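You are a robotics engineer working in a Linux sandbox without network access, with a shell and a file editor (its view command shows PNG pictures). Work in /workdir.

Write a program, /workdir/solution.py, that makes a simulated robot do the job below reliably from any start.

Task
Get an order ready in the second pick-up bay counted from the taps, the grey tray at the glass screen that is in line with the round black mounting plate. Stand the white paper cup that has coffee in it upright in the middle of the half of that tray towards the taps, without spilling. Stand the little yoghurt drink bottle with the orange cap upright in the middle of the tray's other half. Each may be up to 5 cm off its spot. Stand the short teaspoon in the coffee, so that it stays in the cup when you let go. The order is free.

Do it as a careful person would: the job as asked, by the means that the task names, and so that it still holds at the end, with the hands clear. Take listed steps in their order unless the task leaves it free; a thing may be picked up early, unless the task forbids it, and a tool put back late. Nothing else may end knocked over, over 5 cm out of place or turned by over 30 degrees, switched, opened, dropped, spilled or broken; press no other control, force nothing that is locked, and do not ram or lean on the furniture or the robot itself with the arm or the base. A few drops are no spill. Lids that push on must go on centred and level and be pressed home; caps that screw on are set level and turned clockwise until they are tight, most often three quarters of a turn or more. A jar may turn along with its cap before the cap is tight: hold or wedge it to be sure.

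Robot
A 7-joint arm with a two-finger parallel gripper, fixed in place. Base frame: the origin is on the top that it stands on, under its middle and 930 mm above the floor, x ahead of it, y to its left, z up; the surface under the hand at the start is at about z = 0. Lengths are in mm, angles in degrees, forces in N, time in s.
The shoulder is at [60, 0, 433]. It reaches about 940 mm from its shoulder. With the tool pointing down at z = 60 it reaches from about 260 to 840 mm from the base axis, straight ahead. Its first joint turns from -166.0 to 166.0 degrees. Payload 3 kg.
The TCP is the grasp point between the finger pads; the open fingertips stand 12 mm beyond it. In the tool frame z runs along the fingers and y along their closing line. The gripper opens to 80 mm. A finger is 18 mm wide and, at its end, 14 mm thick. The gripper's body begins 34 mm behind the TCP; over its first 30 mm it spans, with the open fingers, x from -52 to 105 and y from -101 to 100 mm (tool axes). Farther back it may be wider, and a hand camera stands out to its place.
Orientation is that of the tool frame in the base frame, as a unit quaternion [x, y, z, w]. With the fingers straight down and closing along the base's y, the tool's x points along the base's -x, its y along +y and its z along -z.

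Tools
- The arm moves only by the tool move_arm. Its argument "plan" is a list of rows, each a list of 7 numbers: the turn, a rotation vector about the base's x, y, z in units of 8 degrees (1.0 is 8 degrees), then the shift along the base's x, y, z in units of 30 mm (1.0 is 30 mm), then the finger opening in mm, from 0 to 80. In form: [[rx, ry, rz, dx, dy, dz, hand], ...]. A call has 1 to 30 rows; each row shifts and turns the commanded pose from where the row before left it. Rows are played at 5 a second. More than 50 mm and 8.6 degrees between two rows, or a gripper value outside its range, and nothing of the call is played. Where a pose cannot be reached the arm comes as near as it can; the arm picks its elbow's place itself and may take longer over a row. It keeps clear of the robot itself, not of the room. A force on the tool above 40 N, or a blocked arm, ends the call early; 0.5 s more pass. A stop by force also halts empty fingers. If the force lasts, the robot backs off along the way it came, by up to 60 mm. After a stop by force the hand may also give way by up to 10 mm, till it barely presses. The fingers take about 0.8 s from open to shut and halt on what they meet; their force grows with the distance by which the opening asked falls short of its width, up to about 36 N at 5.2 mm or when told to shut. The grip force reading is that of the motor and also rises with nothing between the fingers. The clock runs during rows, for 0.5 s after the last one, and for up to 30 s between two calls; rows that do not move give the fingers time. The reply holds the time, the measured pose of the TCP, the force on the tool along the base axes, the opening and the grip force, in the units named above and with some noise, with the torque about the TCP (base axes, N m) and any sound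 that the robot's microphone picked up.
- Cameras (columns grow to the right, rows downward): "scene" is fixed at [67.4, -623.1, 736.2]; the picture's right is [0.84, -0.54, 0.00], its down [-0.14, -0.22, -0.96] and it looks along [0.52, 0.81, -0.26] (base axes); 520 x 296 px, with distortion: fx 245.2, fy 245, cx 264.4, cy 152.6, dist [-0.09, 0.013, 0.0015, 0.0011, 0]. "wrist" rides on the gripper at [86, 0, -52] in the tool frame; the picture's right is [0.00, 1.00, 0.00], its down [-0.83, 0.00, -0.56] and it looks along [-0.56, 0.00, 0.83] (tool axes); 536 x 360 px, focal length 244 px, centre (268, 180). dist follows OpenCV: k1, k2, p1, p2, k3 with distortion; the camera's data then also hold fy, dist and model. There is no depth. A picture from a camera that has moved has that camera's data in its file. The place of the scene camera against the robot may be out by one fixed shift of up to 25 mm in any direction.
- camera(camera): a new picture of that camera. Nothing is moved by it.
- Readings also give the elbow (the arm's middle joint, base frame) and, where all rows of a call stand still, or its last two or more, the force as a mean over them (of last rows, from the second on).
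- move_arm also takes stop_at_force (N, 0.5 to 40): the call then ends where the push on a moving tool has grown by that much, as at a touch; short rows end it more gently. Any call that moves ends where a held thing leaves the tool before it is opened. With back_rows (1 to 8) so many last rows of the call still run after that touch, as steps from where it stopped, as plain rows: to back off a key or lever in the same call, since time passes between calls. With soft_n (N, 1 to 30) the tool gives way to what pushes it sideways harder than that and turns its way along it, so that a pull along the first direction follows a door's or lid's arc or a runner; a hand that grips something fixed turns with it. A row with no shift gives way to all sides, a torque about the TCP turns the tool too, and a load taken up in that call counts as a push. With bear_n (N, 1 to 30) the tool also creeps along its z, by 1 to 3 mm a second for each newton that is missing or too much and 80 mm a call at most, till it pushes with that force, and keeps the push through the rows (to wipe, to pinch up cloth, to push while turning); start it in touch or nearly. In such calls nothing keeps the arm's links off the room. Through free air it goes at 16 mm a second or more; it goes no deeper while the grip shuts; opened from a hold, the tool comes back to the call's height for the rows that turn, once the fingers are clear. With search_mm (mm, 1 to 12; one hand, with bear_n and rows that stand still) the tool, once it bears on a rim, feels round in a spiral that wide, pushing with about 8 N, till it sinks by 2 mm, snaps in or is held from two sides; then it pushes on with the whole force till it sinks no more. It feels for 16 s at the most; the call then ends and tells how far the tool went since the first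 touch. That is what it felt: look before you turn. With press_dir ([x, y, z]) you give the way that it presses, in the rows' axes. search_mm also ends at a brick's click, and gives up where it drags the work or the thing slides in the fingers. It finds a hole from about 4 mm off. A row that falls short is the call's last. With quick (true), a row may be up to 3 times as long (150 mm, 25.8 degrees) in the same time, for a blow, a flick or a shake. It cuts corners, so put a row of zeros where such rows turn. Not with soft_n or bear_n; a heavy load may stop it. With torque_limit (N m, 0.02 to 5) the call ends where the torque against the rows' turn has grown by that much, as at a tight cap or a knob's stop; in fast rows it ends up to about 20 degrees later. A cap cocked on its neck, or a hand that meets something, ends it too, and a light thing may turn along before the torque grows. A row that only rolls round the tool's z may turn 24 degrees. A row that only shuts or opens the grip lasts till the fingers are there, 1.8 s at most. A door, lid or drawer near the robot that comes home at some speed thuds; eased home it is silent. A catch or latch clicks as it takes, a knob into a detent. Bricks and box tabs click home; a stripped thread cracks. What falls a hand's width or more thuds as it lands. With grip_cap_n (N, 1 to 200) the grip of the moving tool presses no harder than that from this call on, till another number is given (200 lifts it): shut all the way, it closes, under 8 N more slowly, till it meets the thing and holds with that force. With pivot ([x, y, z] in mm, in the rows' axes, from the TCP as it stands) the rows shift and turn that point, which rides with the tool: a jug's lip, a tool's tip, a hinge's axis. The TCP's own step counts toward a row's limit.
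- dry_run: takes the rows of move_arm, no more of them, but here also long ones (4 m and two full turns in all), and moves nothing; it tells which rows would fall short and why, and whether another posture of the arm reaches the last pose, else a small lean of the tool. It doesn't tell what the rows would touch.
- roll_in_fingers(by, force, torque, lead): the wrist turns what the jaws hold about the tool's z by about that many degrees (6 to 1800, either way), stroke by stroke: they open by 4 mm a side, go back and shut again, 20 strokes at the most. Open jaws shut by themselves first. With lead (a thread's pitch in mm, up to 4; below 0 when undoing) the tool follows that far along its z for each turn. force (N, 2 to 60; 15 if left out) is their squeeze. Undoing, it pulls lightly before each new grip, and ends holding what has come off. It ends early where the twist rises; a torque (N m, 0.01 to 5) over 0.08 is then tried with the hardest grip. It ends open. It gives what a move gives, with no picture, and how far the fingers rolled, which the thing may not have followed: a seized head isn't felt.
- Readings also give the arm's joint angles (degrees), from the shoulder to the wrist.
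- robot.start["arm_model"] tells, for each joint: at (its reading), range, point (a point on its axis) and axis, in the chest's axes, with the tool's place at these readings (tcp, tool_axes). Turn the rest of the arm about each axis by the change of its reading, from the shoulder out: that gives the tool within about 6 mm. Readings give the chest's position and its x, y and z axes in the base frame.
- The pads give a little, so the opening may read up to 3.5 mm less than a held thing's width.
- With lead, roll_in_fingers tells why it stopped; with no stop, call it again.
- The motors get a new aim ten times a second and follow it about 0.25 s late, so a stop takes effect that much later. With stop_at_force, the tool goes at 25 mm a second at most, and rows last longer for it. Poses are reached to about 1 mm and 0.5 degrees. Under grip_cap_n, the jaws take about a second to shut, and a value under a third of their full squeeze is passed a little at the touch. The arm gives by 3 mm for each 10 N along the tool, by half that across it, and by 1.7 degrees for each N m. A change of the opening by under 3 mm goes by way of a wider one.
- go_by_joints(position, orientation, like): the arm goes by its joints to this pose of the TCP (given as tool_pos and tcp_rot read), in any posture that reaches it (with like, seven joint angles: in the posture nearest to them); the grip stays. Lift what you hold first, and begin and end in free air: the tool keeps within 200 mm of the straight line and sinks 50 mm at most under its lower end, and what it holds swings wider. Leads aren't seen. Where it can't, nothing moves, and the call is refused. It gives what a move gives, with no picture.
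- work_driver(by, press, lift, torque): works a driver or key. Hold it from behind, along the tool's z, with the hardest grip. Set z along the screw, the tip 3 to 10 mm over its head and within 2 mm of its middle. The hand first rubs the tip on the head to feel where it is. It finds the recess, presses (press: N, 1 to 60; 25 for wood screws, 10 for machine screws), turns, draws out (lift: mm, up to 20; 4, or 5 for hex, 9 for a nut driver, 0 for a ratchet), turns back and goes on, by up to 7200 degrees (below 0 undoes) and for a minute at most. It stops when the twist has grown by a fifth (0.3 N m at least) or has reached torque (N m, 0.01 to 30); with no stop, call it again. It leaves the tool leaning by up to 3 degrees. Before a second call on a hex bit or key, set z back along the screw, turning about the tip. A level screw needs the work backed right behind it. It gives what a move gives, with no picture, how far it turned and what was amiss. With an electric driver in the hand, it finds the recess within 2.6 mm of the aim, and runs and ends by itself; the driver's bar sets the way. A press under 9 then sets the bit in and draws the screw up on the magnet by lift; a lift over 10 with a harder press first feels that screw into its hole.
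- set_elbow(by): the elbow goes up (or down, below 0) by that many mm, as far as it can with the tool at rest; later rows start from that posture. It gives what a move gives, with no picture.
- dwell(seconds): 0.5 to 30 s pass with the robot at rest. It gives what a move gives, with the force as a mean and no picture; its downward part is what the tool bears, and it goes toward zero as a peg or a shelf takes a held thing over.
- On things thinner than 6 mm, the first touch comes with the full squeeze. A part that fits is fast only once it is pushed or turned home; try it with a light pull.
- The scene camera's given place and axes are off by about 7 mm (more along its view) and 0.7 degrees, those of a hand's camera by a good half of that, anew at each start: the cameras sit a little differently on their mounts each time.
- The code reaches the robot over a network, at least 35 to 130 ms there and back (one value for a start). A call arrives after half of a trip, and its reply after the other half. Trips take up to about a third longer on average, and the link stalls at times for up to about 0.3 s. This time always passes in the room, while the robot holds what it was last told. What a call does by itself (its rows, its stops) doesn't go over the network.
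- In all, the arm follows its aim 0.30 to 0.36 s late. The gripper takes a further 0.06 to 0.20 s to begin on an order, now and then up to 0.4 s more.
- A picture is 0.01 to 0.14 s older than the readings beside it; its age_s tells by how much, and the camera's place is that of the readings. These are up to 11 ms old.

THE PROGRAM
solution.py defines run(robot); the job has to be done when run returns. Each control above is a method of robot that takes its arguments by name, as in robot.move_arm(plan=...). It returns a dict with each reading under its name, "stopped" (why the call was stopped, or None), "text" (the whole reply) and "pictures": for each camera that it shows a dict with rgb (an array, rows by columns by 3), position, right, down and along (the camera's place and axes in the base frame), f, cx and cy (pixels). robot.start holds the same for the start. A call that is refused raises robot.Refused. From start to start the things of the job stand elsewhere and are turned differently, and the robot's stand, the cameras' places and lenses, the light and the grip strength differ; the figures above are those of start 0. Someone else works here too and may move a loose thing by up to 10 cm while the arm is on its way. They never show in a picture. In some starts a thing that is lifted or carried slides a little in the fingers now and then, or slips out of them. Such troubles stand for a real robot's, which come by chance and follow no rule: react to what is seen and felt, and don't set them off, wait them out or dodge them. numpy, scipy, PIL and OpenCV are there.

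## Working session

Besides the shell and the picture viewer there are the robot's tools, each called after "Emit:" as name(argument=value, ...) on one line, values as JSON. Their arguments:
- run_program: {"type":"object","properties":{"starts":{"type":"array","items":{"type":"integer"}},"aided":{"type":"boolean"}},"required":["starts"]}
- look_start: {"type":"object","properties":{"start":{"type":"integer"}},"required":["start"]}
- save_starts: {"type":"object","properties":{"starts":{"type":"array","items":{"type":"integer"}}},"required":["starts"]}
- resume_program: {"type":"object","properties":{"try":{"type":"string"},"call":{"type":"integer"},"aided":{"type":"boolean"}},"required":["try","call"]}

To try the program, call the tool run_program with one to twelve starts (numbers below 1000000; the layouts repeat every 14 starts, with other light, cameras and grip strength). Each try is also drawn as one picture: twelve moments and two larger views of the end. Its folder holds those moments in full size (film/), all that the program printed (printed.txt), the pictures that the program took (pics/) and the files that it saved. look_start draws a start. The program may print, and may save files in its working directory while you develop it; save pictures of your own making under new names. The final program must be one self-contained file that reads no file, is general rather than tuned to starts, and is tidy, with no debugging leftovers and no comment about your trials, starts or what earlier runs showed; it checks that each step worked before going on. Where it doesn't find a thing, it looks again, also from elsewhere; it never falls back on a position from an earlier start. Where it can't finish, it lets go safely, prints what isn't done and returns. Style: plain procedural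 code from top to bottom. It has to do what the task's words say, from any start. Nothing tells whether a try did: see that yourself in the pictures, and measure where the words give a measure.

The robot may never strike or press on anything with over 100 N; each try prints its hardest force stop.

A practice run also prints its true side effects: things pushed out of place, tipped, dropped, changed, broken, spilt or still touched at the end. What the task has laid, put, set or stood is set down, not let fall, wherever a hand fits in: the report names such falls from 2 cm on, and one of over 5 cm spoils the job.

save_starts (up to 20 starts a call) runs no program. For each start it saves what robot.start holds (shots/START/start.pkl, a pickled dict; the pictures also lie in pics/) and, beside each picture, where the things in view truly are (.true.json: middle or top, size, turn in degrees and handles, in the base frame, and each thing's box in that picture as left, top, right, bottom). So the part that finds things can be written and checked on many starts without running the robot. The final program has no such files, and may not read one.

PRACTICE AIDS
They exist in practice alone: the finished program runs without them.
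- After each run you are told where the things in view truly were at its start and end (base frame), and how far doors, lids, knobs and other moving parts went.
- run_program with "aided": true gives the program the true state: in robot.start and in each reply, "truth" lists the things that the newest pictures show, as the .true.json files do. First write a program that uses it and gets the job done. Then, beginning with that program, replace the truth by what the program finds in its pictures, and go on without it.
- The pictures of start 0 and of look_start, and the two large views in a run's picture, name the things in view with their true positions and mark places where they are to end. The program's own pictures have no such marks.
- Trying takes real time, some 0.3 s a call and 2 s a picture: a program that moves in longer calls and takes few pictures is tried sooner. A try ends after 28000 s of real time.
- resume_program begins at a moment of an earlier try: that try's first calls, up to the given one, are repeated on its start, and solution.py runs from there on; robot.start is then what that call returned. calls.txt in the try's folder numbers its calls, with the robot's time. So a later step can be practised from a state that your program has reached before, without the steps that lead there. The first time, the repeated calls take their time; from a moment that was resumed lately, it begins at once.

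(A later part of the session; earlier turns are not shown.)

```bash
cd /workdir; cat src/a_head.py src/b_camera.py src/c_kiosk.py src/d_things.py
```

```text
"""Get an order ready in the second pick-up bay: coffee, yoghurt drink and teaspoon.

Lengths are in mm. Places are given in the kiosk's frame, which the program finds in its
pictures: the origin is on the counter under the middle of the grey tray, x runs along the
glass screen towards the taps, y towards the glass and z up.
"""
from functools import lru_cache
from itertools import product
from types import SimpleNamespace

import cv2
import numpy as np
from scipy.optimize import least_squares
from scipy.spatial.transform import Rotation

UP = np.array([0.0, 0.0, 1.0])
S = SimpleNamespace()  # what the robot knows at present


class Trouble(Exception):
    """A step did not work out."""


# ---------------------------------------------------------------- geometry

def unit(v):
    v = np.asarray(v, float)
    return v / np.maximum(np.linalg.norm(v, axis=-1, keepdims=True), 1e-9)


def wrapped(degrees):
    return (degrees + 180) % 360 - 180


def level(degrees):
    """Level unit vectors in the given compass directions."""
    a = np.radians(degrees)
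    return np.stack([np.cos(a), np.sin(a), 0 * a], -1)


@lru_cache(4096)
def turn(axis, degrees):
    return Rotation.from_euler(axis, degrees, degrees=True).as_matrix()


def tool_axes(heading, pitch=0.0):
    """The hand camera looks towards heading; a pitch above 0 swings the fingers that way."""
    return turn("z", heading) @ turn("y", -pitch) @ np.diag([-1.0, 1.0, -1.0])


def to_kiosk(position, axes, kiosk=None):
    x, y, yaw = S.kiosk if kiosk is None else kiosk
    back = turn("z", -yaw)
    return back @ (np.asarray(position) - [x, y, 0]), back @ axes


def to_base(position, axes):
    forth = turn("z", S.kiosk[2])
    return forth @ position + [S.kiosk[0], S.kiosk[1], 0], forth @ axes


def tool_pose():
    return to_kiosk(S.reply["tool_pos"], Rotation.from_quat(S.reply["tcp_rot"]).as_matrix())


# ---------------------------------------------------------------- pictures

def prepare(picture, wrist):
    """A picture with its log brightness and a mask of what the fingers leave in view."""
    rgb = np.asarray(picture["rgb"], np.float32)
    shot = SimpleNamespace(
        rgb=rgb, wrist=wrist, light=np.log(rgb.max(2) + 15), clear=np.ones(rgb.shape[:2], np.float32),
        eye=np.array(picture["position"], float), dist=picture.get("dist"),
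        axes=np.array([picture["right"], picture["down"], picture["along"]], float).T,
        focal=np.array([picture["f"], picture.get("fy", picture["f"])]),
        centre=np.array([picture["cx"], picture["cy"]], float))
    if wrist:
        position, axes = tool_pose()
        inner = S.reply["finger_gap"] / 2 - 2
        for side in (-1, 1):
            corners = np.array([(x, side * (inner + y), z) for x in (-12, 10)
                                for y, z in ((0, 14), (17, 14), (0, -12), (12, -32), (30, -32))])
            outline = cv2.convexHull(project(shot, position + corners @ axes.T).astype(np.int32))
            cv2.fillConvexPoly(shot.clear, outline, 0)
    return shot


def snap(camera="wrist"):
    return prepare(S.robot.camera(camera=camera)["pictures"][camera], camera == "wrist")


def camera_pose(shot, kiosk=None, mount=None):
    """The camera's place and axes, with the measured error of the hand camera's mount taken out."""
    eye, axes = shot.eye, shot.axes
    if shot.wrist:
        mount = S.mount if mount is None else mount
        eye, axes = eye + axes @ mount[:3], axes @ Rotation.from_rotvec(np.radians(mount[3:])).as_matrix()
    return to_kiosk(eye, axes, kiosk)


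def project(shot, points, kiosk=None, mount=None):
    eye, axes = camera_pose(shot, kiosk, mount)
    local = (points - eye) @ axes
    flat = local[..., :2] / np.maximum(local[..., 2:], 1e-3)
    if shot.dist is not None:
        r2 = np.minimum((flat ** 2).sum(-1, keepdims=True), 9)
        flat = flat * (1 + shot.dist[0] * r2 + shot.dist[1] * r2 ** 2)
    return np.where(local[..., 2:] > 1e-3, np.clip(shot.centre + shot.focal * flat, -9e3, 9e3), -9e3)


def back_project(shot, pixel, height):
    """Where the hand camera's ray through a pixel meets a level plane."""
    eye, axes = camera_pose(shot)
    ray = axes @ np.append((pixel - shot.centre) / shot.focal, 1)
    return eye + ray * (height - eye[2]) / min(ray[2], -1e-3)


def sample(image, pixels):
    """The image's values at an array of pixel places; 0 outside."""
    flat = pixels.reshape(-1, 2).astype(np.float32)
    padded = np.vstack([flat, np.zeros((-len(flat) % 1024 + 1024, 2), np.float32)]).reshape(-1, 1024, 2)
    values = cv2.remap(image, padded, None, cv2.INTER_LINEAR).reshape(-1, *image.shape[2:])
    return values[:len(flat)].reshape(pixels.shape[:-1] + image.shape[2:])


def plane_grid(low, high, step, height):
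    x, y = np.meshgrid(np.arange(low[0], high[0], step), np.arange(low[1], high[1], step))
    return np.stack([x, y, np.full(x.shape, float(height))], -1)


def seek_edges(shot, image, points, inward, reach, least):
    """Near each point, the edge where the image grows brighter along inward.

    Gives the edges' pixel places, their normals and which of them were seen."""
    pixels = project(shot, points)
    tangent = unit(project(shot, points + np.cross(UP, inward)) - pixels)
    normal = tangent[:, ::-1] * [1, -1]
    normal *= np.sign(((project(shot, points + inward) - pixels) * normal).sum(1, keepdims=True))
    offsets = np.arange(-reach - 1, reach + 1.01, 0.5)
    line = pixels[:, None] + offsets[:, None] * normal[:, None]
    profile = sum(sample(image, line + k * tangent[:, None]) for k in (-1, 0, 1)) / 3
    slope = profile[:, 2:] - profile[:, :-2]
    offsets = offsets[1:-1]
    k = 1 + (slope * np.exp(-0.5 * (offsets / reach) ** 2))[:, 1:-1].argmax(1)
    before, peak, after = (slope[np.arange(len(k)), k + i] for i in (-1, 0, 1))
    shift = offsets[k] + np.clip(0.25 * (after - before) / np.maximum(2 * peak - before - after, 1e-6), -1, 1)
    in_view = sample(shot.clear, line).min(1) > 0.99
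    return pixels + shift[:, None] * normal, normal, in_view & (peak > least), in_view


# ---------------------------------------------------------------- finding the kiosk

BAYS = (535.0, 0.0, -535.0)  # counted from the taps; the outer two are lit blue
TRAY_TOP = 4.0


def kiosk_edges(spacing):
    """Points along the kiosk's marked edges, and the directions to their bright sides."""
    edges = [((590, -560), (726, -560), 19), ((726, -560), (726, -195), 21),  # drip tray
             ((726, -195), (590, -195), 19), ((590, -195), (590, -560), 19),
             ((-800, 15), (780, 15), 177.5)]  # ledge
    for bay in BAYS:
        tray = [((-98, -80), (98, -80), 2.5), ((98, 84.3), (-98, 84.3), 5),  # front and back
                ((90, -60.3), (-90, -60.3), 3.5), ((-90, -44.8), (90, -44.8), 2),  # slot
                ((95.5, -49), (95.5, -56), 3.5), ((-95.5, -56), (-95.5, -49), 3.5),
                ((134, -75), (134, 50), 4), ((-134, 50), (-134, -75), 4)]  # sides
        edges += [((a[0] + bay, a[1]), (b[0] + bay, b[1]), z) for a, b, z in tray]
    points, inward = [], []
    for a, b, z in edges:
        a, b = np.append(a, z), np.append(b, z)
        count = max(round(np.linalg.norm(b - a) / spacing), 1)
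        points += [a + (k + 0.5) / count * (b - a) for k in range(count)]
        inward += [np.cross(UP, unit(b - a))] * count
    return np.array(points), np.array(inward)


def top_view_features(shots, height, half, step):
    """Edge directions and blueness on a level plane round the robot, seen from above."""
    ground = plane_grid((-half, -half), (half, half), step, height)
    total, count = 0, 0
    for shot in shots:
        pixels = project(shot, ground, kiosk=np.zeros(3))
        seen = cv2.erode(sample(shot.clear, pixels), np.ones((5, 5)))
        light = sample(cv2.GaussianBlur(shot.light, (0, 0), 1.0), pixels)
        gx, gy = cv2.Sobel(light, cv2.CV_32F, 1, 0) / 8, cv2.Sobel(light, cv2.CV_32F, 0, 1) / 8
        rgb = sample(shot.rgb, pixels)
        blue = np.clip((rgb[..., 2] - rgb[..., :2].max(-1)) / (rgb[..., 2] + 40) * 4 - 0.6, 0, 1)
        size = np.hypot(gx, gy) + 0.08
        total, count = total + np.stack([gx / size * seen, gy / size * seen, blue * seen]), count + seen
    return [cv2.GaussianBlur(layer / np.maximum(count, 1) ** 0.5, (0, 0), 1.0) for layer in total]


def match_kiosk(shots):
    """The kiosk's rough pose that suits the pictures best, its score and the best rival's score."""
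    half, step, window = 2400, 6, 75
    points, inward = kiosk_edges(25)
    weights = inward * np.where(points[:, 2:] > 10, 0.6, 1.0)
    patches = np.array([(bay + x, y, TRAY_TOP) for bay in BAYS for x in (-70, 0, 70) for y in (-20, 30)])
    points = np.vstack([points, patches])
    weights = np.vstack([weights, np.outer(np.where(patches[:, 0] ** 2 > 1e4, 0.8, -2.0), UP)])
    layers = np.digitize(points[:, 2], (10, 100))
    groups = [[shot for shot in shots if shot.wrist == wrist] for wrist in (True, False)]
    features = [[top_view_features(group, z, half, step) for z in (4, 15, 172)] for group in groups]
    found = []
    for yaw in np.arange(-180, 180, 1.5):
        spin = turn("z", yaw)
        middle = (spin @ [-100, 650, 0])[:2]
        cells = np.round(((points @ spin.T)[:, :2] + middle + half) / step).astype(int) - window
        scores = np.zeros((2, 2 * window, 2 * window), np.float32)
        for (i, j), weight, layer in zip(cells, weights @ spin.T, layers):
            for k in np.flatnonzero(abs(weight) > 0.05):
                for score, feature in zip(scores, features):
                    score += float(weight[k]) * feature[layer][k][j:j + 2 * window, i:i + 2 * window]
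        score = scores[0] + cv2.dilate(scores[1], np.ones((11, 11)))
        for _ in range(2):
            j, i = np.unravel_index(score.argmax(), score.shape)
            found.append((score[j, i], *(middle + (np.array([i, j]) - window) * step), yaw))
            score[max(j - 15, 0):j + 15, max(i - 15, 0):i + 15] = 0
    found = np.array(sorted(found, reverse=True))
    apart = (abs(wrapped(found[:, 3] - found[0, 3])) > 8) | (np.hypot(*(found - found[0])[:, 1:3].T) > 120)
    return found[0, 1:], found[0, 0], found[apart][0, 0]


def fit_kiosk(shots):
    """Refine the kiosk's pose and the hand camera's mount; gives the share of edges that fit."""
    points, inward = kiosk_edges(10)
    slack = np.array([3.0, 3.0, 3.0, 0.35, 0.35, 0.35])
    for reach in (12, 8, 5, 3, 2):
        edges = [seek_edges(shot, shot.light, points, inward, reach, 0.08) for shot in shots]

        def misfit(x):
            errors = [((project(shot, points[seen], x[:3], x[3:]) - pixels[seen]) * normal[seen]).sum(1)
                      for shot, (pixels, normal, seen, _) in zip(shots, edges)]
            return np.concatenate(errors + [np.tile(x[3:] / slack, 30) * 0.25])

        fit = least_squares(misfit, np.append(S.kiosk, S.mount), loss="cauchy", f_scale=reach / 4, x_scale="jac",
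                            max_nfev=15)
        S.kiosk, S.mount = fit.x[:3], fit.x[3:]
    return (abs(fit.fun[:-30 * 6]) < 1.2).sum() / max(sum(edge[3].sum() for edge in edges), 100)


# ---------------------------------------------------------------- finding the things

CUP_TOP, CUP_RIM, CUP_MOUTH, COFFEE_TOP, COFFEE_RADIUS = 110.0, 46.2, 40.8, 75.0, 38.0
BOTTLE_TOP, CAP_BOTTOM, CAP_RADIUS = 107.0, 97.0, 17.0
PLATE, PLATE_RADIUS, PLATE_TOP = np.array([-10.0, -373.0]), 174.5, 16.0
CUP_STACKS = ((311, -257), (476, -251), (-317, -273), (-315, -447), (-508, -276), (-510, -460))
WORK_LOW, WORK_HIGH = np.array([-640.0, -560.0]), np.array([900.0, 70.0])


def ground(places):
    """The height of what lies under these places: counter, tray or mounting plate."""
    x, y = places[..., 0], places[..., 1]
    on_tray = (np.min([abs(x - bay) for bay in BAYS], 0) < 134) & (y > -80)
    return TRAY_TOP * on_tray + PLATE_TOP * (np.hypot(x - PLATE[0], y - PLATE[1]) < PLATE_RADIUS)


def standing(place):
    return np.array([place[0], place[1], ground(np.asarray(place))], float)


def ring(radius, height, count=24):
    return radius * level(np.arange(count) * 360 / count) + height * UP


def search_grid(near, reach, step):
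    """Places on the work top within reach of a point."""
    grid = plane_grid(np.maximum(near[:2] - reach, WORK_LOW), np.minimum(near[:2] + reach, WORK_HIGH), step, 0)
    grid[..., 2] = ground(grid)
    return grid


def cup_scores(shot, places):
    """How much each place looks like a white rim round dark coffee."""
    eye = camera_pose(shot)[0]
    shift = (eye - places) * [1, 1, 0] * (CUP_TOP - COFFEE_TOP) / max(eye[2] - COFFEE_TOP, 1)
    apart = np.linalg.norm(shift, axis=1)
    rim = project(shot, places[:, None] + ring(43.5, CUP_TOP - 1, 16))
    coffee = project(shot, (places + shift / 2 + CUP_TOP * UP)[:, None]
                     + ring(1, 0, 8) * (0.65 * (38 - apart / 2))[:, None, None])
    seen = sample(shot.clear, rim) > 0.99
    white = np.where(seen, sample(cv2.dilate(shot.light, np.ones((3, 3))), rim), 9)
    score = np.sort(white, 1)[:, 1] - np.sort(sample(shot.light, coffee), 1)[:, 5]
    usable = (seen.sum(1) >= 12) & (sample(shot.clear, coffee).min(1) > 0.99) & (apart < 52)
    return np.where(usable, score, 0)


def fit_cup(shot, place):
    """Fit the rim's and the coffee's outlines; gives the place and the share of them that fit."""
    eye, outward, guess = camera_pose(shot)[0], ring(1, 0, 48), place
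    white = np.log(shot.rgb[..., :2].mean(2) + 15)  # without the bays' blue light
    for reach in (7, 4, 3):
        place = standing(place)
        shift = (eye - place) * [1, 1, 0] * (CUP_TOP - COFFEE_TOP) / (eye[2] - COFFEE_TOP)
        scale = (eye[2] - CUP_TOP) / (eye[2] - COFFEE_TOP)
        far_side = outward @ shift < 3
        mouth = np.linalg.norm(CUP_MOUTH * outward - shift, axis=1) < COFFEE_RADIUS * scale - 1
        coffee = np.linalg.norm(COFFEE_RADIUS * scale * outward + shift, axis=1) < CUP_MOUTH - 2
        model = np.vstack([ring(CUP_RIM, CUP_TOP - 1.5, 48)[far_side], ring(CUP_MOUTH, CUP_TOP - 1, 48)[mouth],
                           ring(COFFEE_RADIUS, COFFEE_TOP, 48)[coffee]])
        bright = np.vstack([-outward[far_side], outward[mouth], outward[coffee]])
        pixels, normal, seen, in_view = seek_edges(shot, white, place + model, bright, reach, 0.1)
        if seen.sum() < 20 or not coffee.any() or not mouth.any() or np.linalg.norm((place - guess)[:2]) > 20:
            return place, 0.0
        fit = least_squares(
            lambda xy: ((project(shot, np.append(xy, place[2]) + model) - pixels) * normal).sum(1)[seen],
            place[:2], loss="cauchy", f_scale=reach / 3)
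        place[:2] = fit.x
    if np.linalg.norm(place[:2] - CUP_STACKS, axis=1).min() < 105:
        return place, 0.0
    millimetre = shot.focal[0] / np.linalg.norm(eye - place - CUP_TOP * UP)
    return place, (abs(fit.fun) < max(1.3, 2.6 * millimetre)).sum() / in_view.sum()


def find_cup(shot, near, reach):
    """The upright cup that has coffee in it, as (quality, pose), or None."""
    places = search_grid(near, reach, 4).reshape(-1, 3)
    places = places[sample(shot.clear, project(shot, places + CUP_TOP * UP)) > 0]
    scores = cup_scores(shot, places)
    guesses = [near]
    while len(guesses) < 4 and len(scores) and scores.max() > 0.45:
        guesses.append(places[scores.argmax()])
        scores[np.linalg.norm(places - guesses[-1], axis=1) < 40] = 0
    place, share = max((fit_cup(shot, guess) for guess in guesses), key=lambda fit: fit[1])
    return (share, np.append(place, 0)) if share > 0.65 else None


def orange_blobs(shot):
    """The outlines of the orange patches that are wholly in view, with and without their glaring parts."""
    hue, saturation, value = cv2.split(cv2.cvtColor(cv2.GaussianBlur(shot.rgb, (0, 0), 0.7), cv2.COLOR_RGB2HSV))
    inside = cv2.erode(shot.clear, np.ones((3, 3)), borderType=cv2.BORDER_CONSTANT, borderValue=0)
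    orange, blobs = (hue > 8) & (hue < 56) & (value > 55), []
    for pale in (1.0, 0.4, 0.3, 0.2):
        mask = orange & ((saturation > 0.5) | (saturation > pale) & (value > 200))
        mask = cv2.morphologyEx(mask.astype(np.uint8), cv2.MORPH_OPEN, np.ones((3, 3), np.uint8))
        for outline in cv2.findContours(mask, cv2.RETR_EXTERNAL, cv2.CHAIN_APPROX_NONE)[0]:
            columns, rows = outline[:, 0].T
            vivid = saturation[rows.min():rows.max() + 1, columns.min():columns.max() + 1] > 0.55
            if cv2.contourArea(outline) > 25 and inside[rows, columns].all() and vivid.mean() > 0.12:
                blobs.append(cv2.convexHull(outline))
    return blobs


def find_bottle(shot, near, reach):
    """The upright bottle under its orange cap, as (quality, pose), or None."""
    cap = np.vstack([ring(CAP_RADIUS, BOTTLE_TOP - 0.5), ring(CAP_RADIUS, CAP_BOTTOM)])
    (eye, axes), outward = camera_pose(shot), ring(1, 0, 16)[:, :2].T
    found = [(0.0, None)]
    for blob in orange_blobs(shot):
        middle, radius = cv2.minEnclosingCircle(blob)
        ray = axes @ np.append((middle - shot.centre) / shot.focal, 1)
        centre = eye + ray * shot.focal[0] * (CAP_RADIUS + 1) / radius
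        if abs(centre[2] - BOTTLE_TOP) > 0.4 * np.linalg.norm(centre - eye):
            continue
        extent = (blob[:, 0] @ outward).max(0) + 0.5
        place = standing(centre)
        for _ in range(2):
            fit = least_squares(lambda xy: (project(shot, np.append(xy, place[2]) + cap) @ outward).max(0) - extent,
                                place[:2], loss="cauchy", f_scale=1.0)
            place = standing(fit.x)
        if (abs(place - near)[:2] > reach).any() or (place[:2] < WORK_LOW).any() or (place[:2] > WORK_HIGH).any():
            continue
        outline = cv2.convexHull(project(shot, place + cap).astype(np.float32))
        expected, area = cv2.contourArea(outline), cv2.contourArea(blob) + cv2.arcLength(blob, True) / 2
        shared = cv2.intersectConvexConvex(outline, blob.astype(np.float32))[0] * area / cv2.contourArea(blob)
        shoulder = sample(shot.rgb, project(shot, place + ring(20.5, 72)))
        if np.sort(shoulder.min(1))[-5] > 45:
            found.append((min(shared, expected) / max(area, expected), np.append(place, 0)))
    share, pose = max(found, key=lambda item: item[0])
    return (share, pose) if share > 0.7 else None


def spoon_model():
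    """Points on the handle, on the bowl and round about; x runs towards the bowl."""
    handle = [(x, y * np.interp(x, (-60, 20), (3.5, 1.5))) for x in np.linspace(-68, 21, 24) for y in (-1, 0, 1)]
    bowl = [(47 + r * 22 * x, r * 13.5 * y) for r in (0.3, 0.6, 0.9) for x, y, _ in ring(1, 0, 16)]
    around = [(x, side * y) for x in np.linspace(-68, 16, 15) for side in (-1, 1) for y in (9, 14)]
    around += [(47 + 27 * x, 19 * y) for x, y, _ in ring(1, 0, 20) if x > -0.8]
    around += [(x, y) for x in (-74, -77, -80) for y in (-3, 0, 3)]
    return [np.array([(x, y, np.interp(x, (-70, 20, 47, 70), (2, 14, 5, 10))) for x, y in part])
            for part in (handle, bowl, around)]


def open_counter(shot):
    """A mask of the picture without the fingers and the tall or shiny things that are known."""
    mask = shot.clear.copy()
    solids = [np.vstack([ring(86, 0), ring(86, 26)]) + [*stack, 0] for stack in CUP_STACKS]
    solids += [np.vstack([ring(50, 0), ring(48, 152)]) + [*stack, 0] for stack in CUP_STACKS]
    solids.append(np.array([(x, y, z) for x in (584, 734) for y in (-566, -189) for z in (0, 22)], float))
    solids += [np.array([(bay + side * x, y, z) for x in (99, 138) for y in (-94, 70) for z in (2, 14)], float)
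               for bay in BAYS[::2] for side in (-1, 1)]
    for name, foot, top in (("cup", 33, 48), ("bottle", 23, 22)):
        if name in S.things:
            solids.append(S.things[name][:3] + np.vstack([ring(foot, 0), ring(top, CUP_TOP)]))
    for solid in solids:
        pixels = project(shot, solid)
        pixels = pixels[pixels[:, 0] > -9e3].astype(np.int32)
        if len(pixels):
            cv2.fillConvexPoly(mask, cv2.convexHull(pixels), 0)
    return mask


def find_spoon(shot, near, reach):
    """The spoon lying flat, found by its glints, as (quality, pose), or None."""
    step, eye = 1.5, camera_pose(shot)[0]
    grid = search_grid(near, reach + 90, step) + 8 * UP
    pixels = project(shot, grid)
    seen = (sample(open_counter(shot), pixels) > 0.99) & (np.linalg.norm(grid - eye, axis=2) < 2.2 * eye[2])
    white = cv2.GaussianBlur(shot.rgb[..., :2].min(2), (0, 0), 0.6)
    light = np.log(sample(white, pixels) + 20)
    glint = cv2.morphologyEx(light, cv2.MORPH_TOPHAT, cv2.getStructuringElement(cv2.MORPH_ELLIPSE, (11, 11)))
    glint = cv2.GaussianBlur(np.clip(glint / 0.4 - 0.15, 0, 1) * seen, (0, 0), 0.8).astype(np.float32)
    parts, corner = spoon_model(), grid[0, 0, :2]

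    def score(poses):
        forth, foot = level(poses[:, 2])[:, None], np.c_[poses[:, :2], ground(poses)][:, None]
        means = []
        for part in parts:
            points = foot + part[:, :1] * forth + part[:, 1:2] * np.cross(UP, forth) + part[:, 2:] * UP
            points = eye + (points - eye) * (foot[..., 2:] + 8 - eye[2]) / (points[..., 2:] - eye[2])
            means.append(sample(glint, (points[..., :2] - corner) / step))
        handle = np.sqrt(means[0].reshape(len(poses), 4, -1).mean(2) + 1e-4).mean(1) ** 2
        return np.sqrt(handle * means[1].mean(1)) - 1.5 * means[2].mean(1)

    coarse, guesses = cv2.resize(glint, None, fx=0.5, fy=0.5, interpolation=cv2.INTER_AREA), []
    for heading in range(0, 360, 8):
        pattern = np.zeros((61, 61), np.float32)
        for part, weight in zip(parts, (1, 1, -2)):
            cells = np.round(part @ turn("z", heading).T / (2 * step)).astype(int) + 30
            np.add.at(pattern, (cells[:, 1], cells[:, 0]), weight / len(part))
        response = cv2.filter2D(coarse, -1, pattern, borderType=cv2.BORDER_CONSTANT)
        j, i = np.unravel_index(response.argmax(), response.shape)
        guesses.append((*(corner + step * (2 * np.array([i, j]) + 0.5)), heading))
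    guesses = np.array(guesses)
    nudges = np.array([(x, y, a) for x in range(-2, 3) for y in range(-2, 3) for a in range(-2, 3)], float)
    best = []
    for pose in guesses[np.argsort(-score(guesses))[:6]]:
        for size in (2.5, 1.5, 0.8, 0.4):
            scores = score(pose + size * nudges)
            pose = pose + size * nudges[scores.argmax()]
        shine = np.percentile(sample(white, project(shot, standing(pose) + parts[1] @ turn("z", pose[2]).T)), 90)
        best.append((scores.max() * min(shine / 140, 1), np.append(standing(pose), pose[2] % 360)))
    quality, pose = max(best, key=lambda item: item[0])
    return (quality, pose) if quality > 0.42 else None


def rim_notch(shot):
    """How plainly something narrow, such as a spoon's handle, lies across the cup's white rim."""
    notches = []
    for radius, height in ((44.5, CUP_TOP - 0.5), (42.5, CUP_TOP - 0.5)):
        pixels = project(shot, S.things["cup"][:3] + ring(radius, height, 360))
        light = sample(np.log(shot.rgb.mean(2) + 15), pixels)
        sides = np.minimum(*(np.median([np.roll(light, side * k) for k in range(12, 20)], 0) for side in (-1, 1)))
        notch = np.maximum(sides - light, 0) * (sample(shot.clear, pixels) > 0.99)
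        notches.append(np.max([np.roll(notch, k) for k in range(-3, 4)], 0))
    return np.minimum(*notches).max()


def coffee_streak(shot):
    """How far something bright, such as a spoon's handle, reaches in over the dark coffee."""
    place, discs = S.things["cup"][:3], np.zeros((2, *shot.light.shape), np.uint8)
    for disc, radius, height in zip(discs, (COFFEE_RADIUS, CUP_MOUTH), (COFFEE_TOP, CUP_TOP)):
        cv2.fillConvexPoly(disc, np.round(project(shot, place + ring(radius - 5, height))).astype(np.int32), 1)
    coffee = discs.all(0) & (shot.clear > 0.99)
    if coffee.sum() < 300:
        return 0.0
    depth = cv2.distanceTransform(coffee.astype(np.uint8), cv2.DIST_L2, 3)
    depth *= np.linalg.norm(camera_pose(shot)[0] - place - COFFEE_TOP * UP) / shot.focal[0]
    bright = coffee & (shot.light > np.median(shot.light[coffee]) + 0.7)
    count, labels = cv2.connectedComponents(bright.astype(np.uint8))
    return max([0.0] + [depth[labels == k].max() for k in range(1, count) if depth[labels == k].min() < 2])


FINDERS = {"cup": find_cup, "bottle": find_bottle, "spoon": find_spoon}
```

```bash
cd /workdir; cat src/e_room.py src/f_plan.py src/g_move.py
```

```text
# ---------------------------------------------------------------- free space

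CELL, FAR = 4.0, 120
ROOM_LOW, ROOM_HIGH = np.array([-760.0, -1100.0, -8.0]), np.array([960.0, 140.0, 900.0])


def add_solid(field, low, high, radius=0.0):
    """Enter a box, widened all round by radius, in a field of distances to the nearest solid."""
    low, high, reach = np.asarray(low, float), np.asarray(high, float), FAR + radius
    first = np.clip((low - reach - ROOM_LOW) / CELL, 0, field.shape).astype(int)
    last = np.clip((high + reach - ROOM_LOW) / CELL + 1, 0, field.shape).astype(int)
    x, y, z = (np.maximum(np.maximum(a - c, c - b), 0).astype(np.float32)
               for a, b, c in ((low[k], high[k], ROOM_LOW[k] + CELL * np.arange(first[k], last[k])) for k in range(3)))
    across = np.maximum(np.hypot(x[:, None], y) - np.float32(radius), 0)
    part = field[first[0]:last[0], first[1]:last[1], first[2]:last[2]]
    np.minimum(part, np.minimum(np.sqrt(across[..., None] ** 2 + z ** 2) + 0.5, FAR).astype(np.uint8), out=part)


def add_post(field, place, radius, bottom, top):
    add_solid(field, (place[0], place[1], bottom), (place[0], place[1], top), radius)


def furnished_room():
    """The distance field of the kiosk's fixed parts and of the robot's own stand."""
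    field = np.full(((ROOM_HIGH - ROOM_LOW) / CELL).astype(int), FAR, np.uint8)
    for low, high in (((-900, -1100, -20), (1000, 200, 0)),  # counter
                      ((-900, 84, 0), (1000, 200, 1000)),  # glass screen
                      ((-900, 15, 166), (800, 100, 180)),  # its ledge
                      ((895, -1100, 0), (1000, 200, 1000)),  # wall
                      ((-900, -1100, 0), (-650, 200, 400)),  # supplies at the far end
                      ((588, -562, 0), (730, -193, 22)),  # drip tray
                      ((635, -530, 280), (680, -240, 530)),  # spouts and handles
                      ((625, -468, 400), (695, -388, 635)),  # the tall handle
                      ((660, -530, 350), (760, -240, 405)),  # shanks
                      ((742, -556, 338), (818, -218, 415))):  # bar
        add_solid(field, low, high)
    add_post(field, (790, -380), 50, 0, 350)
    add_post(field, PLATE, PLATE_RADIUS + 2, 0, PLATE_TOP)
    for bay in BAYS:
        add_solid(field, (bay - 134, -80, 0), (bay + 134, 85, TRAY_TOP))
        for side in (-1, 1):
            add_solid(field, (bay + side * 115 - 11, -92, 0), (bay + side * 115 + 11, 58, 16))
            add_solid(field, (bay + side * 140 - 12, 55, 0), (bay + side * 140 + 12, 100, 160))
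    for stack in CUP_STACKS:
        for radius, top in ((82, 27), (48, 65), (43, 110), (38, 152)):
            add_post(field, stack, radius, 0, top)
    for place, radius, top in (((-25, 30, 0), 225, 104), ((60, 0, 0), 100, 320), ((-155, 165, 0), 45, 1000)):
        add_post(field, to_kiosk(place, np.eye(3))[0], radius, 0, top)
    return field


def room_with(things):
    """The distance field with these loose things in it."""
    field = S.room.copy()
    for name, pose in things.items():
        if name == "cup":
            add_post(field, pose, 39, 0, pose[2] + 60)
            add_post(field, pose, CUP_RIM, pose[2] + 60, pose[2] + CUP_TOP)
        elif name == "bottle":
            add_post(field, pose, 24, 0, pose[2] + 80)
            add_post(field, pose, CAP_RADIUS + 1, 0, pose[2] + BOTTLE_TOP)
        else:
            for along, radius in ((-58, 13), (-32, 13), (-6, 13), (20, 13), (50, 21)):
                add_post(field, pose[:3] + along * level(pose[3]), radius, 0, pose[2] + 15)
    return field


def without(name):
    return {other: pose for other, pose in S.things.items() if other != name}


def room_round(field, centres, radii):
    """The least room left round a set of balls (the last axis but one of centres)."""
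    cells = np.clip((centres - ROOM_LOW) / CELL + 0.5, 0, np.array(field.shape) - 1).astype(np.int32)
    return (field[cells[..., 0], cells[..., 1], cells[..., 2]] - radii).min(-1)


def balls_room(field, positions, axes, balls):
    """The room round balls (x, y, z, radius) that ride with the tool, for many poses."""
    return room_round(field, positions[..., None, :] + balls[..., :3] @ axes.swapaxes(-1, -2), balls[..., 3])


HAND_BALLS = np.array(
    [(0, y * end, z, r) for y in np.linspace(-1, 1, 7) for z, r, end in ((-53, 23, 82), (-78, 27, 76))]  # body
    + [(-42, y, z, 12.5) for y in (-8, 8) for z in (-55, -74)] + [(-27, 0, -62, 19)]  # its connector
    + [(90, 0, -57, 33), (55, 0, -85, 22)]  # camera
    + [(0, 0, -125, 47), (0, 0, -160, 50), (0, -64, -131, 31)], float)  # flange


def finger_balls(gap):
    return np.array([(0, side * (gap / 2 + y), z, r) for side in (-1, 1)
                     for y, z, r in ((7, 4, 11), (8, -10, 12), (13, -26, 15))], float)


# ---------------------------------------------------------------- the arm

def forward(joints):
    """For joint angles (..., 7) in degrees: the tool's position and axes, the joints' points and axes."""
    model = S.robot.start["arm_model"]
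    shoulder = np.array(S.robot.start["chest position"])
    angles = np.radians(joints - model["at"])[..., None, None]
    spin = np.broadcast_to(turn("z", -S.kiosk[2]), joints.shape[:-1] + (3, 3))
    shift = to_kiosk(shoulder, np.eye(3))[0]
    points, axes = [], []
    for k, (point, axis) in enumerate(zip(np.array(model["point"]), unit(model["axis"]))):
        points.append(spin @ point + shift)
        axes.append(spin @ axis)
        cross = np.cross(np.eye(3), axis)
        angle = angles[..., k, :, :]
        spin = spin @ (np.eye(3) + np.sin(angle) * cross + (1 - np.cos(angle)) * (cross @ cross))
        shift = points[-1] - spin @ point
    return (spin @ model["tcp"] + shift, spin @ np.array(model["tool_axes"]).T,
            np.stack(points, -2), np.stack(axes, -2))


def arm_room(field, joints):
    """The room round the arm's links, less an allowance for their posture."""
    _, _, points, axes = forward(joints)
    shoulder, upper, elbow, wrist, last = (points[..., k, :] for k in (1, 2, 3, 5, 6))
    hinge, forearm, bend, down = (axes[..., k, :] for k in (3, 4, 5, 6))
    beside = last - wrist - ((last - wrist) * down).sum(-1, keepdims=True) * down
    balls = [(shoulder + 0.6 * (upper - shoulder), 68), (upper, 68), (elbow + 50 * hinge, 65), (elbow - 50 * hinge, 65)]
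    balls += [(wrist - back * forearm + out * bend, radius) for back, out, radius in (
        (384, 0, 64), (330, 0, 62), (275, 0, 62), (225, 0, 62), (175, 35, 55), (125, 65, 48), (70, 80, 48),
        (0, 78, 58), (0, 0, 58))]
    balls += [(wrist + beside / 2, 58), (wrist + beside - 30 * down, 56), (wrist + beside + 20 * down, 56)]
    return room_round(field, np.stack([centre for centre, _ in balls], -2), np.array([r + 10 for _, r in balls]))


def joint_slack(joints):
    """How far the nearest joint is from its limit."""
    low, high = np.array(S.robot.start["arm_model"]["range"]).T
    return np.minimum(joints - low, high - joints).min(-1)


def steer(joints, positions, axes, rounds):
    """Bring the tool towards poses by the least joint motion, as the arm itself does; gives the miss too."""
    low, high = np.array(S.robot.start["arm_model"]["range"]).T
    for _ in range(rounds):
        position, frame, points, hinges = forward(joints)
        twist = Rotation.from_matrix(axes @ frame.swapaxes(-1, -2)).as_rotvec()
        error = np.concatenate([(positions - position) / 300, twist], -1)
        miss = np.linalg.norm(error, axis=-1, keepdims=True)
        rates = np.concatenate([np.cross(hinges, position[:, None] - points) / 300, hinges], -1)
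        pull = np.linalg.solve(rates.swapaxes(1, 2) @ rates + 1e-3 * np.eye(6),
                               (error / np.maximum(miss / 0.6, 1))[..., None])
        joints = np.clip(joints + np.degrees(rates @ pull)[..., 0], low, high)
    return joints, 300 * miss[:, 0]


def joints_now():
    return np.array(S.reply["joint angles"], float)


def postures(positions, axes, count):
    """Up to count arm postures for each pose: the poses' numbers and the joint angles."""
    which = np.repeat(np.arange(len(positions)), count)
    seeds = S.random.uniform((-50, -40, -90, 50, -165, 0, -170), (50, 70, 90, 140, 165, 130, 170), (len(which), 7))
    ahead = (positions[which] - to_kiosk(np.zeros(3), np.eye(3))[0]) @ turn("z", S.kiosk[2]).T
    seeds[:, 0] += np.degrees(np.arctan2(ahead[:, 1], ahead[:, 0])) - seeds[:, 2] / 2
    seeds[::count] = joints_now()
    joints, miss = steer(seeds, positions[which], axes[which], 16)
    good = (miss < 1) & (joint_slack(joints) > 4) & (joints[:, 3] < 158) & (abs(joints[:, 1]) > 4)
    return which[good], joints[good]


# ---------------------------------------------------------------- planning
#
# A track is a list of tool poses (position, axes) joined by straight moves, with a cost. Its legs tell
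# for each move the finger opening, whether the load is in the hand, and how near the fingertips may
# come to what lies under them.

NO_LOAD = np.zeros((0, 4))


def make_track(poses, cost=0.0, load=NO_LOAD, **notes):
    return SimpleNamespace(poses=poses, cost=cost, load=load, **notes)


def nth_poses(tracks, k):
    return np.array([track.poses[k][0] for track in tracks]), np.array([track.poses[k][1] for track in tracks])


def leg_poses(tracks, k):
    """Closely spaced poses along the move to each track's pose k."""
    (p0, a0), (p1, a1) = nth_poses(tracks, max(k - 1, 0)), nth_poses(tracks, k)
    twist = Rotation.from_matrix(a1 @ a0.swapaxes(1, 2)).as_rotvec()
    count = int(max(np.linalg.norm(p1 - p0, axis=1).max() / 18, np.linalg.norm(twist, axis=1).max() / 0.12)) + 1
    shares = np.arange(1, count + 1)[:, None, None] / count
    spins = Rotation.from_rotvec((shares * twist).reshape(-1, 3)).as_matrix().reshape(count, -1, 3, 3)
    return p0 + shares * (p1 - p0), spins @ a0


def clear_tracks(tracks, legs, field):
    """The tracks along which the hand and its load touch nothing, the best first."""
    if len(tracks) > 1500:
        tracks = clear_tracks(tracks[::2], legs, field) + clear_tracks(tracks[1::2], legs, field)
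        return sorted(tracks, key=lambda track: track.cost - track.room)
    for track in tracks:
        track.room = 18.0
    for k, (gap, loaded, dip) in enumerate(legs):
        if not tracks:
            break
        positions, axes = leg_poses(tracks, k)
        room = balls_room(field, positions, axes, HAND_BALLS).min(0)
        fingers = balls_room(field, positions + dip * UP, axes, finger_balls(gap)).min(0)
        room = np.where(fingers < 3, 0, room)
        if loaded:
            load = balls_room(field, positions, axes, np.array([track.load for track in tracks])).min(0)
            room = np.where(load < 2, 0, np.minimum(room, 2 * load + 2))
        for track, value in zip(tracks, room):
            track.room = min(track.room, value)
        tracks = [track for track in tracks if track.room >= 4]
    return sorted(tracks, key=lambda track: track.cost - track.room)


def reachable(tracks, k, field):
    """The tracks whose pose k the arm can take."""
    if not tracks:
        return []
    which, joints = postures(*nth_poses(tracks, k), 40)
    return [tracks[i] for i in np.unique(which[arm_room(field, joints) > 0])]


def rate_arm(tracks, joints, field):
    """Follow each track from its posture; gives a merit, which is -inf where the arm cannot."""
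    room, slack, strain = (np.full(len(tracks), value) for value in (35.0, 18.0, 0.0))
    for k in range(len(tracks[0].poses)):
        for positions, axes in zip(*leg_poses(tracks, k)):
            before = joints
            joints, miss = steer(joints, positions, axes, 3)
            room = np.minimum(room, arm_room(field, joints))
            slack = np.minimum(slack, np.minimum(joint_slack(joints), (joints[:, 3] - 15) / 1.5))
            strain = np.maximum(strain, np.maximum(abs(joints - before).max(1), 8 * miss))
    merit = 0.5 * room + 0.8 * slack - 0.7 * np.maximum(strain - 8, 0)
    return np.where((room > 0) & (slack > 1.5) & (strain < 20), merit, -np.inf)


def best_track(tracks, legs, field):
    """The best of the tracks, with the posture to begin it in, or None."""
    tracks, best, top = clear_tracks(tracks, legs, field), None, -np.inf
    for first in range(0, min(len(tracks), 600), 40):
        batch = tracks[first:first + 40]
        if top > batch[0].room - batch[0].cost + 26:
            break
        which, joints = postures(*nth_poses(batch, 0), max(25, 400 // len(batch)))
        if len(which) == 0:
            continue
        chosen = [batch[i] for i in which]
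        merit = rate_arm(chosen, joints, field) + [track.room - track.cost for track in chosen]
        merit -= 0.02 * np.linalg.norm(joints - joints_now(), axis=1)
        if merit.max() > top:
            top, best = merit.max(), chosen[merit.argmax()]
            best.joints, best.merit = joints[merit.argmax()], top
    return best


def fits_from_here(track, legs, field):
    """Whether the arm can follow the track from its present pose and posture."""
    track.poses[0] = tool_pose()
    return bool(clear_tracks([track], legs, field)) and rate_arm([track], joints_now()[None], field)[0] > -np.inf


def posture_room(field, joints, balls):
    positions, axes, _, _ = forward(joints)
    return np.minimum(balls_room(field, positions, axes, balls), arm_room(field, joints))


def joint_route(goal, field, balls):
    """Postures that lead to the goal by straight joint moves with room to spare, or None."""
    start = joints_now()
    ends = np.array([start, goal])
    end_room = posture_room(field, ends, balls)

    def cost(a, b):
        a, b = np.broadcast_arrays(a, b)
        span = np.linalg.norm(b - a, axis=1)
        way = a + np.linspace(0, 1, int(abs(b - a)[:, :6].max() / 3) + 8)[:, None, None] * (b - a)
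        room = posture_room(field, way, balls)
        least = (end_room - 5 + 0.4 * np.linalg.norm(way[..., None, :] - ends, axis=-1)).min(-1)
        tight = np.maximum(40 - room, 0).mean(0)
        return np.where((room >= np.minimum(least, 15)).all(0), span * (1 + tight / 12), np.inf)

    direct = cost(start[None], goal[None])[0]
    if direct < 1.3 * np.linalg.norm(goal - start) + 10:
        return [goal]
    shares = np.clip(S.random.uniform(-0.2, 1.2, (500, 1)), 0, 1)
    vias = start + shares * (goal - start) + S.random.normal(size=(500, 7)) * S.random.uniform(4, 35, (500, 1))
    vias = vias[(joint_slack(vias) > 5) & (vias[:, 3] < 155) & (posture_room(field, vias, balls) > 20)]
    options = [(direct, [goal])]
    if len(vias):
        out, back = cost(start, vias), cost(vias, goal)
        options.append(((out + back).min(), [vias[(out + back).argmin()], goal]))
        first, second = (pick.ravel() for pick in np.meshgrid(np.argsort(out)[:60:3], np.argsort(back)[:60:3]))
        total = out[first] + cost(vias[first], vias[second]) + back[second] + 15
        options.append((total.min(), [vias[first[total.argmin()]], vias[second[total.argmin()]], goal]))
    total, route = min(options, key=lambda option: option[0])
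    return route if total < np.inf else None


# ---------------------------------------------------------------- moving

def play(rows, **options):
    """Play rows of (turn in degrees, shift in mm), given along the base's axes."""
    plan = [[float(v) for v in (*row[:3] / 8, *row[3:] / 30, S.gap)] for row in rows]
    S.reply = S.robot.move_arm(plan=plan, **options)
    return S.reply["stopped"]


def set_fingers(gap):
    S.gap = gap
    play(np.zeros((3, 6)))


def glide(position, axes, pace=30.0, **options):
    """Move in a straight line, at most pace mm a row, easing in and out; gives why it stopped, or None."""
    goal_position, goal_axes = to_base(position, axes)
    while True:
        twist = (Rotation.from_matrix(goal_axes) * Rotation.from_quat(S.reply["tcp_rot"]).inv()).as_rotvec()
        move = np.append(np.degrees(twist), goal_position - S.reply["tool_pos"])
        count = int(max(np.linalg.norm(move[3:]) / pace, np.linalg.norm(move[:3]) / min(pace / 4, 7))) + 1
        calls = (count + 25) // 26
        steps = np.arange(1, -(-count // calls) + (4 if pace > 5 else 1))
        shares = np.minimum(np.minimum(steps, steps[::-1]), 4 if pace > 5 else 1)
        stopped = play(np.outer(np.append(shares / shares.sum() / calls, 0), move), **options)
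        if stopped or calls == 1:
            return stopped


def move_to(position, axes, pace=30.0, **options):
    """A straight move that has to arrive."""
    for _ in range(3):
        stopped = glide(position, axes, pace, **options)
        if stopped:
            raise Trouble(f"a move was stopped ({stopped})")
        miss = np.linalg.norm(tool_pose()[0] - position)
        if miss < 1.5:
            return
    if miss > 5:
        raise Trouble("the arm fell short of its aim")


def feel_down(depth, force):
    """Go down slowly until something is touched; tells whether it was."""
    position, axes = tool_pose()
    return bool(glide(position - depth * UP, axes, 1.3, stop_at_force=force))


def travel(goal, load=NO_LOAD):
    """Go by the joints to a posture, above everything that stands loose on the counter."""
    field = room_with(S.things)
    add_solid(field, (-900, -1100, 0), (1000, 200, 105))
    balls = np.vstack([HAND_BALLS, finger_balls(S.gap), load])
    route = None
    for _ in range(24):
        route = route or joint_route(goal, field, balls) or joint_route(goal, field, balls)
        if route is None:
            raise Trouble("there is no clear way for the arm")
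        change = route[0] - joints_now()
        parts = int(abs(change / (30, 30, 40, 30, 45, 40, 70)).max()) + 1
        aim = joints_now() + change / parts
        position, axes = to_base(*forward(aim)[:2])
        S.reply = S.robot.go_by_joints(position=position.tolist(), like=aim.tolist(),
                                       orientation=Rotation.from_matrix(axes).as_quat().tolist())
        if S.reply["stopped"]:
            raise Trouble(f"a move was stopped ({S.reply['stopped']})")
        if parts == 1 and len(route) == 1:
            return
        astray = np.linalg.norm(forward(joints_now())[2] - forward(aim)[2], axis=1).max() > 15
        route = None if astray else route[parts == 1:]
    raise Trouble("the arm does not take the posture asked for")


def get_clear():
    """Feel the way out into free air, if the hand is low or near something."""
    field = room_with(S.things)
    balls = np.vstack([HAND_BALLS, finger_balls(S.gap)])
    position, axes = tool_pose()
    if position[2] > 135 and posture_room(field, joints_now(), balls) > 20:
        return
    rise = max(170 - position[2], 0)
    shifts = np.vstack([ring(out, rise + up, 12) for out in (60, 120) for up in (0, 60)]
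                       + [ring(0, rise + up, 1) for up in (0, 100, 260)])
    joints, rooms = np.tile(joints_now(), (len(shifts), 1)), []
    for share in np.linspace(0.1, 1, 10):
        joints, miss = steer(joints, position + share * shifts, axes, 3)
        rooms.append(np.minimum(posture_room(field, joints, balls), 35) - 10 * miss)
    merit = np.mean(rooms, 0) + 2 * np.min(rooms, 0) + rooms[-1] - 0.02 * np.linalg.norm(shifts, axis=1)
    if posture_room(S.room, joints_now(), balls) < -10:
        merit[:-1] = -np.inf
    move_to(position + shifts[merit.argmax()], axes, stop_at_force=10)
```

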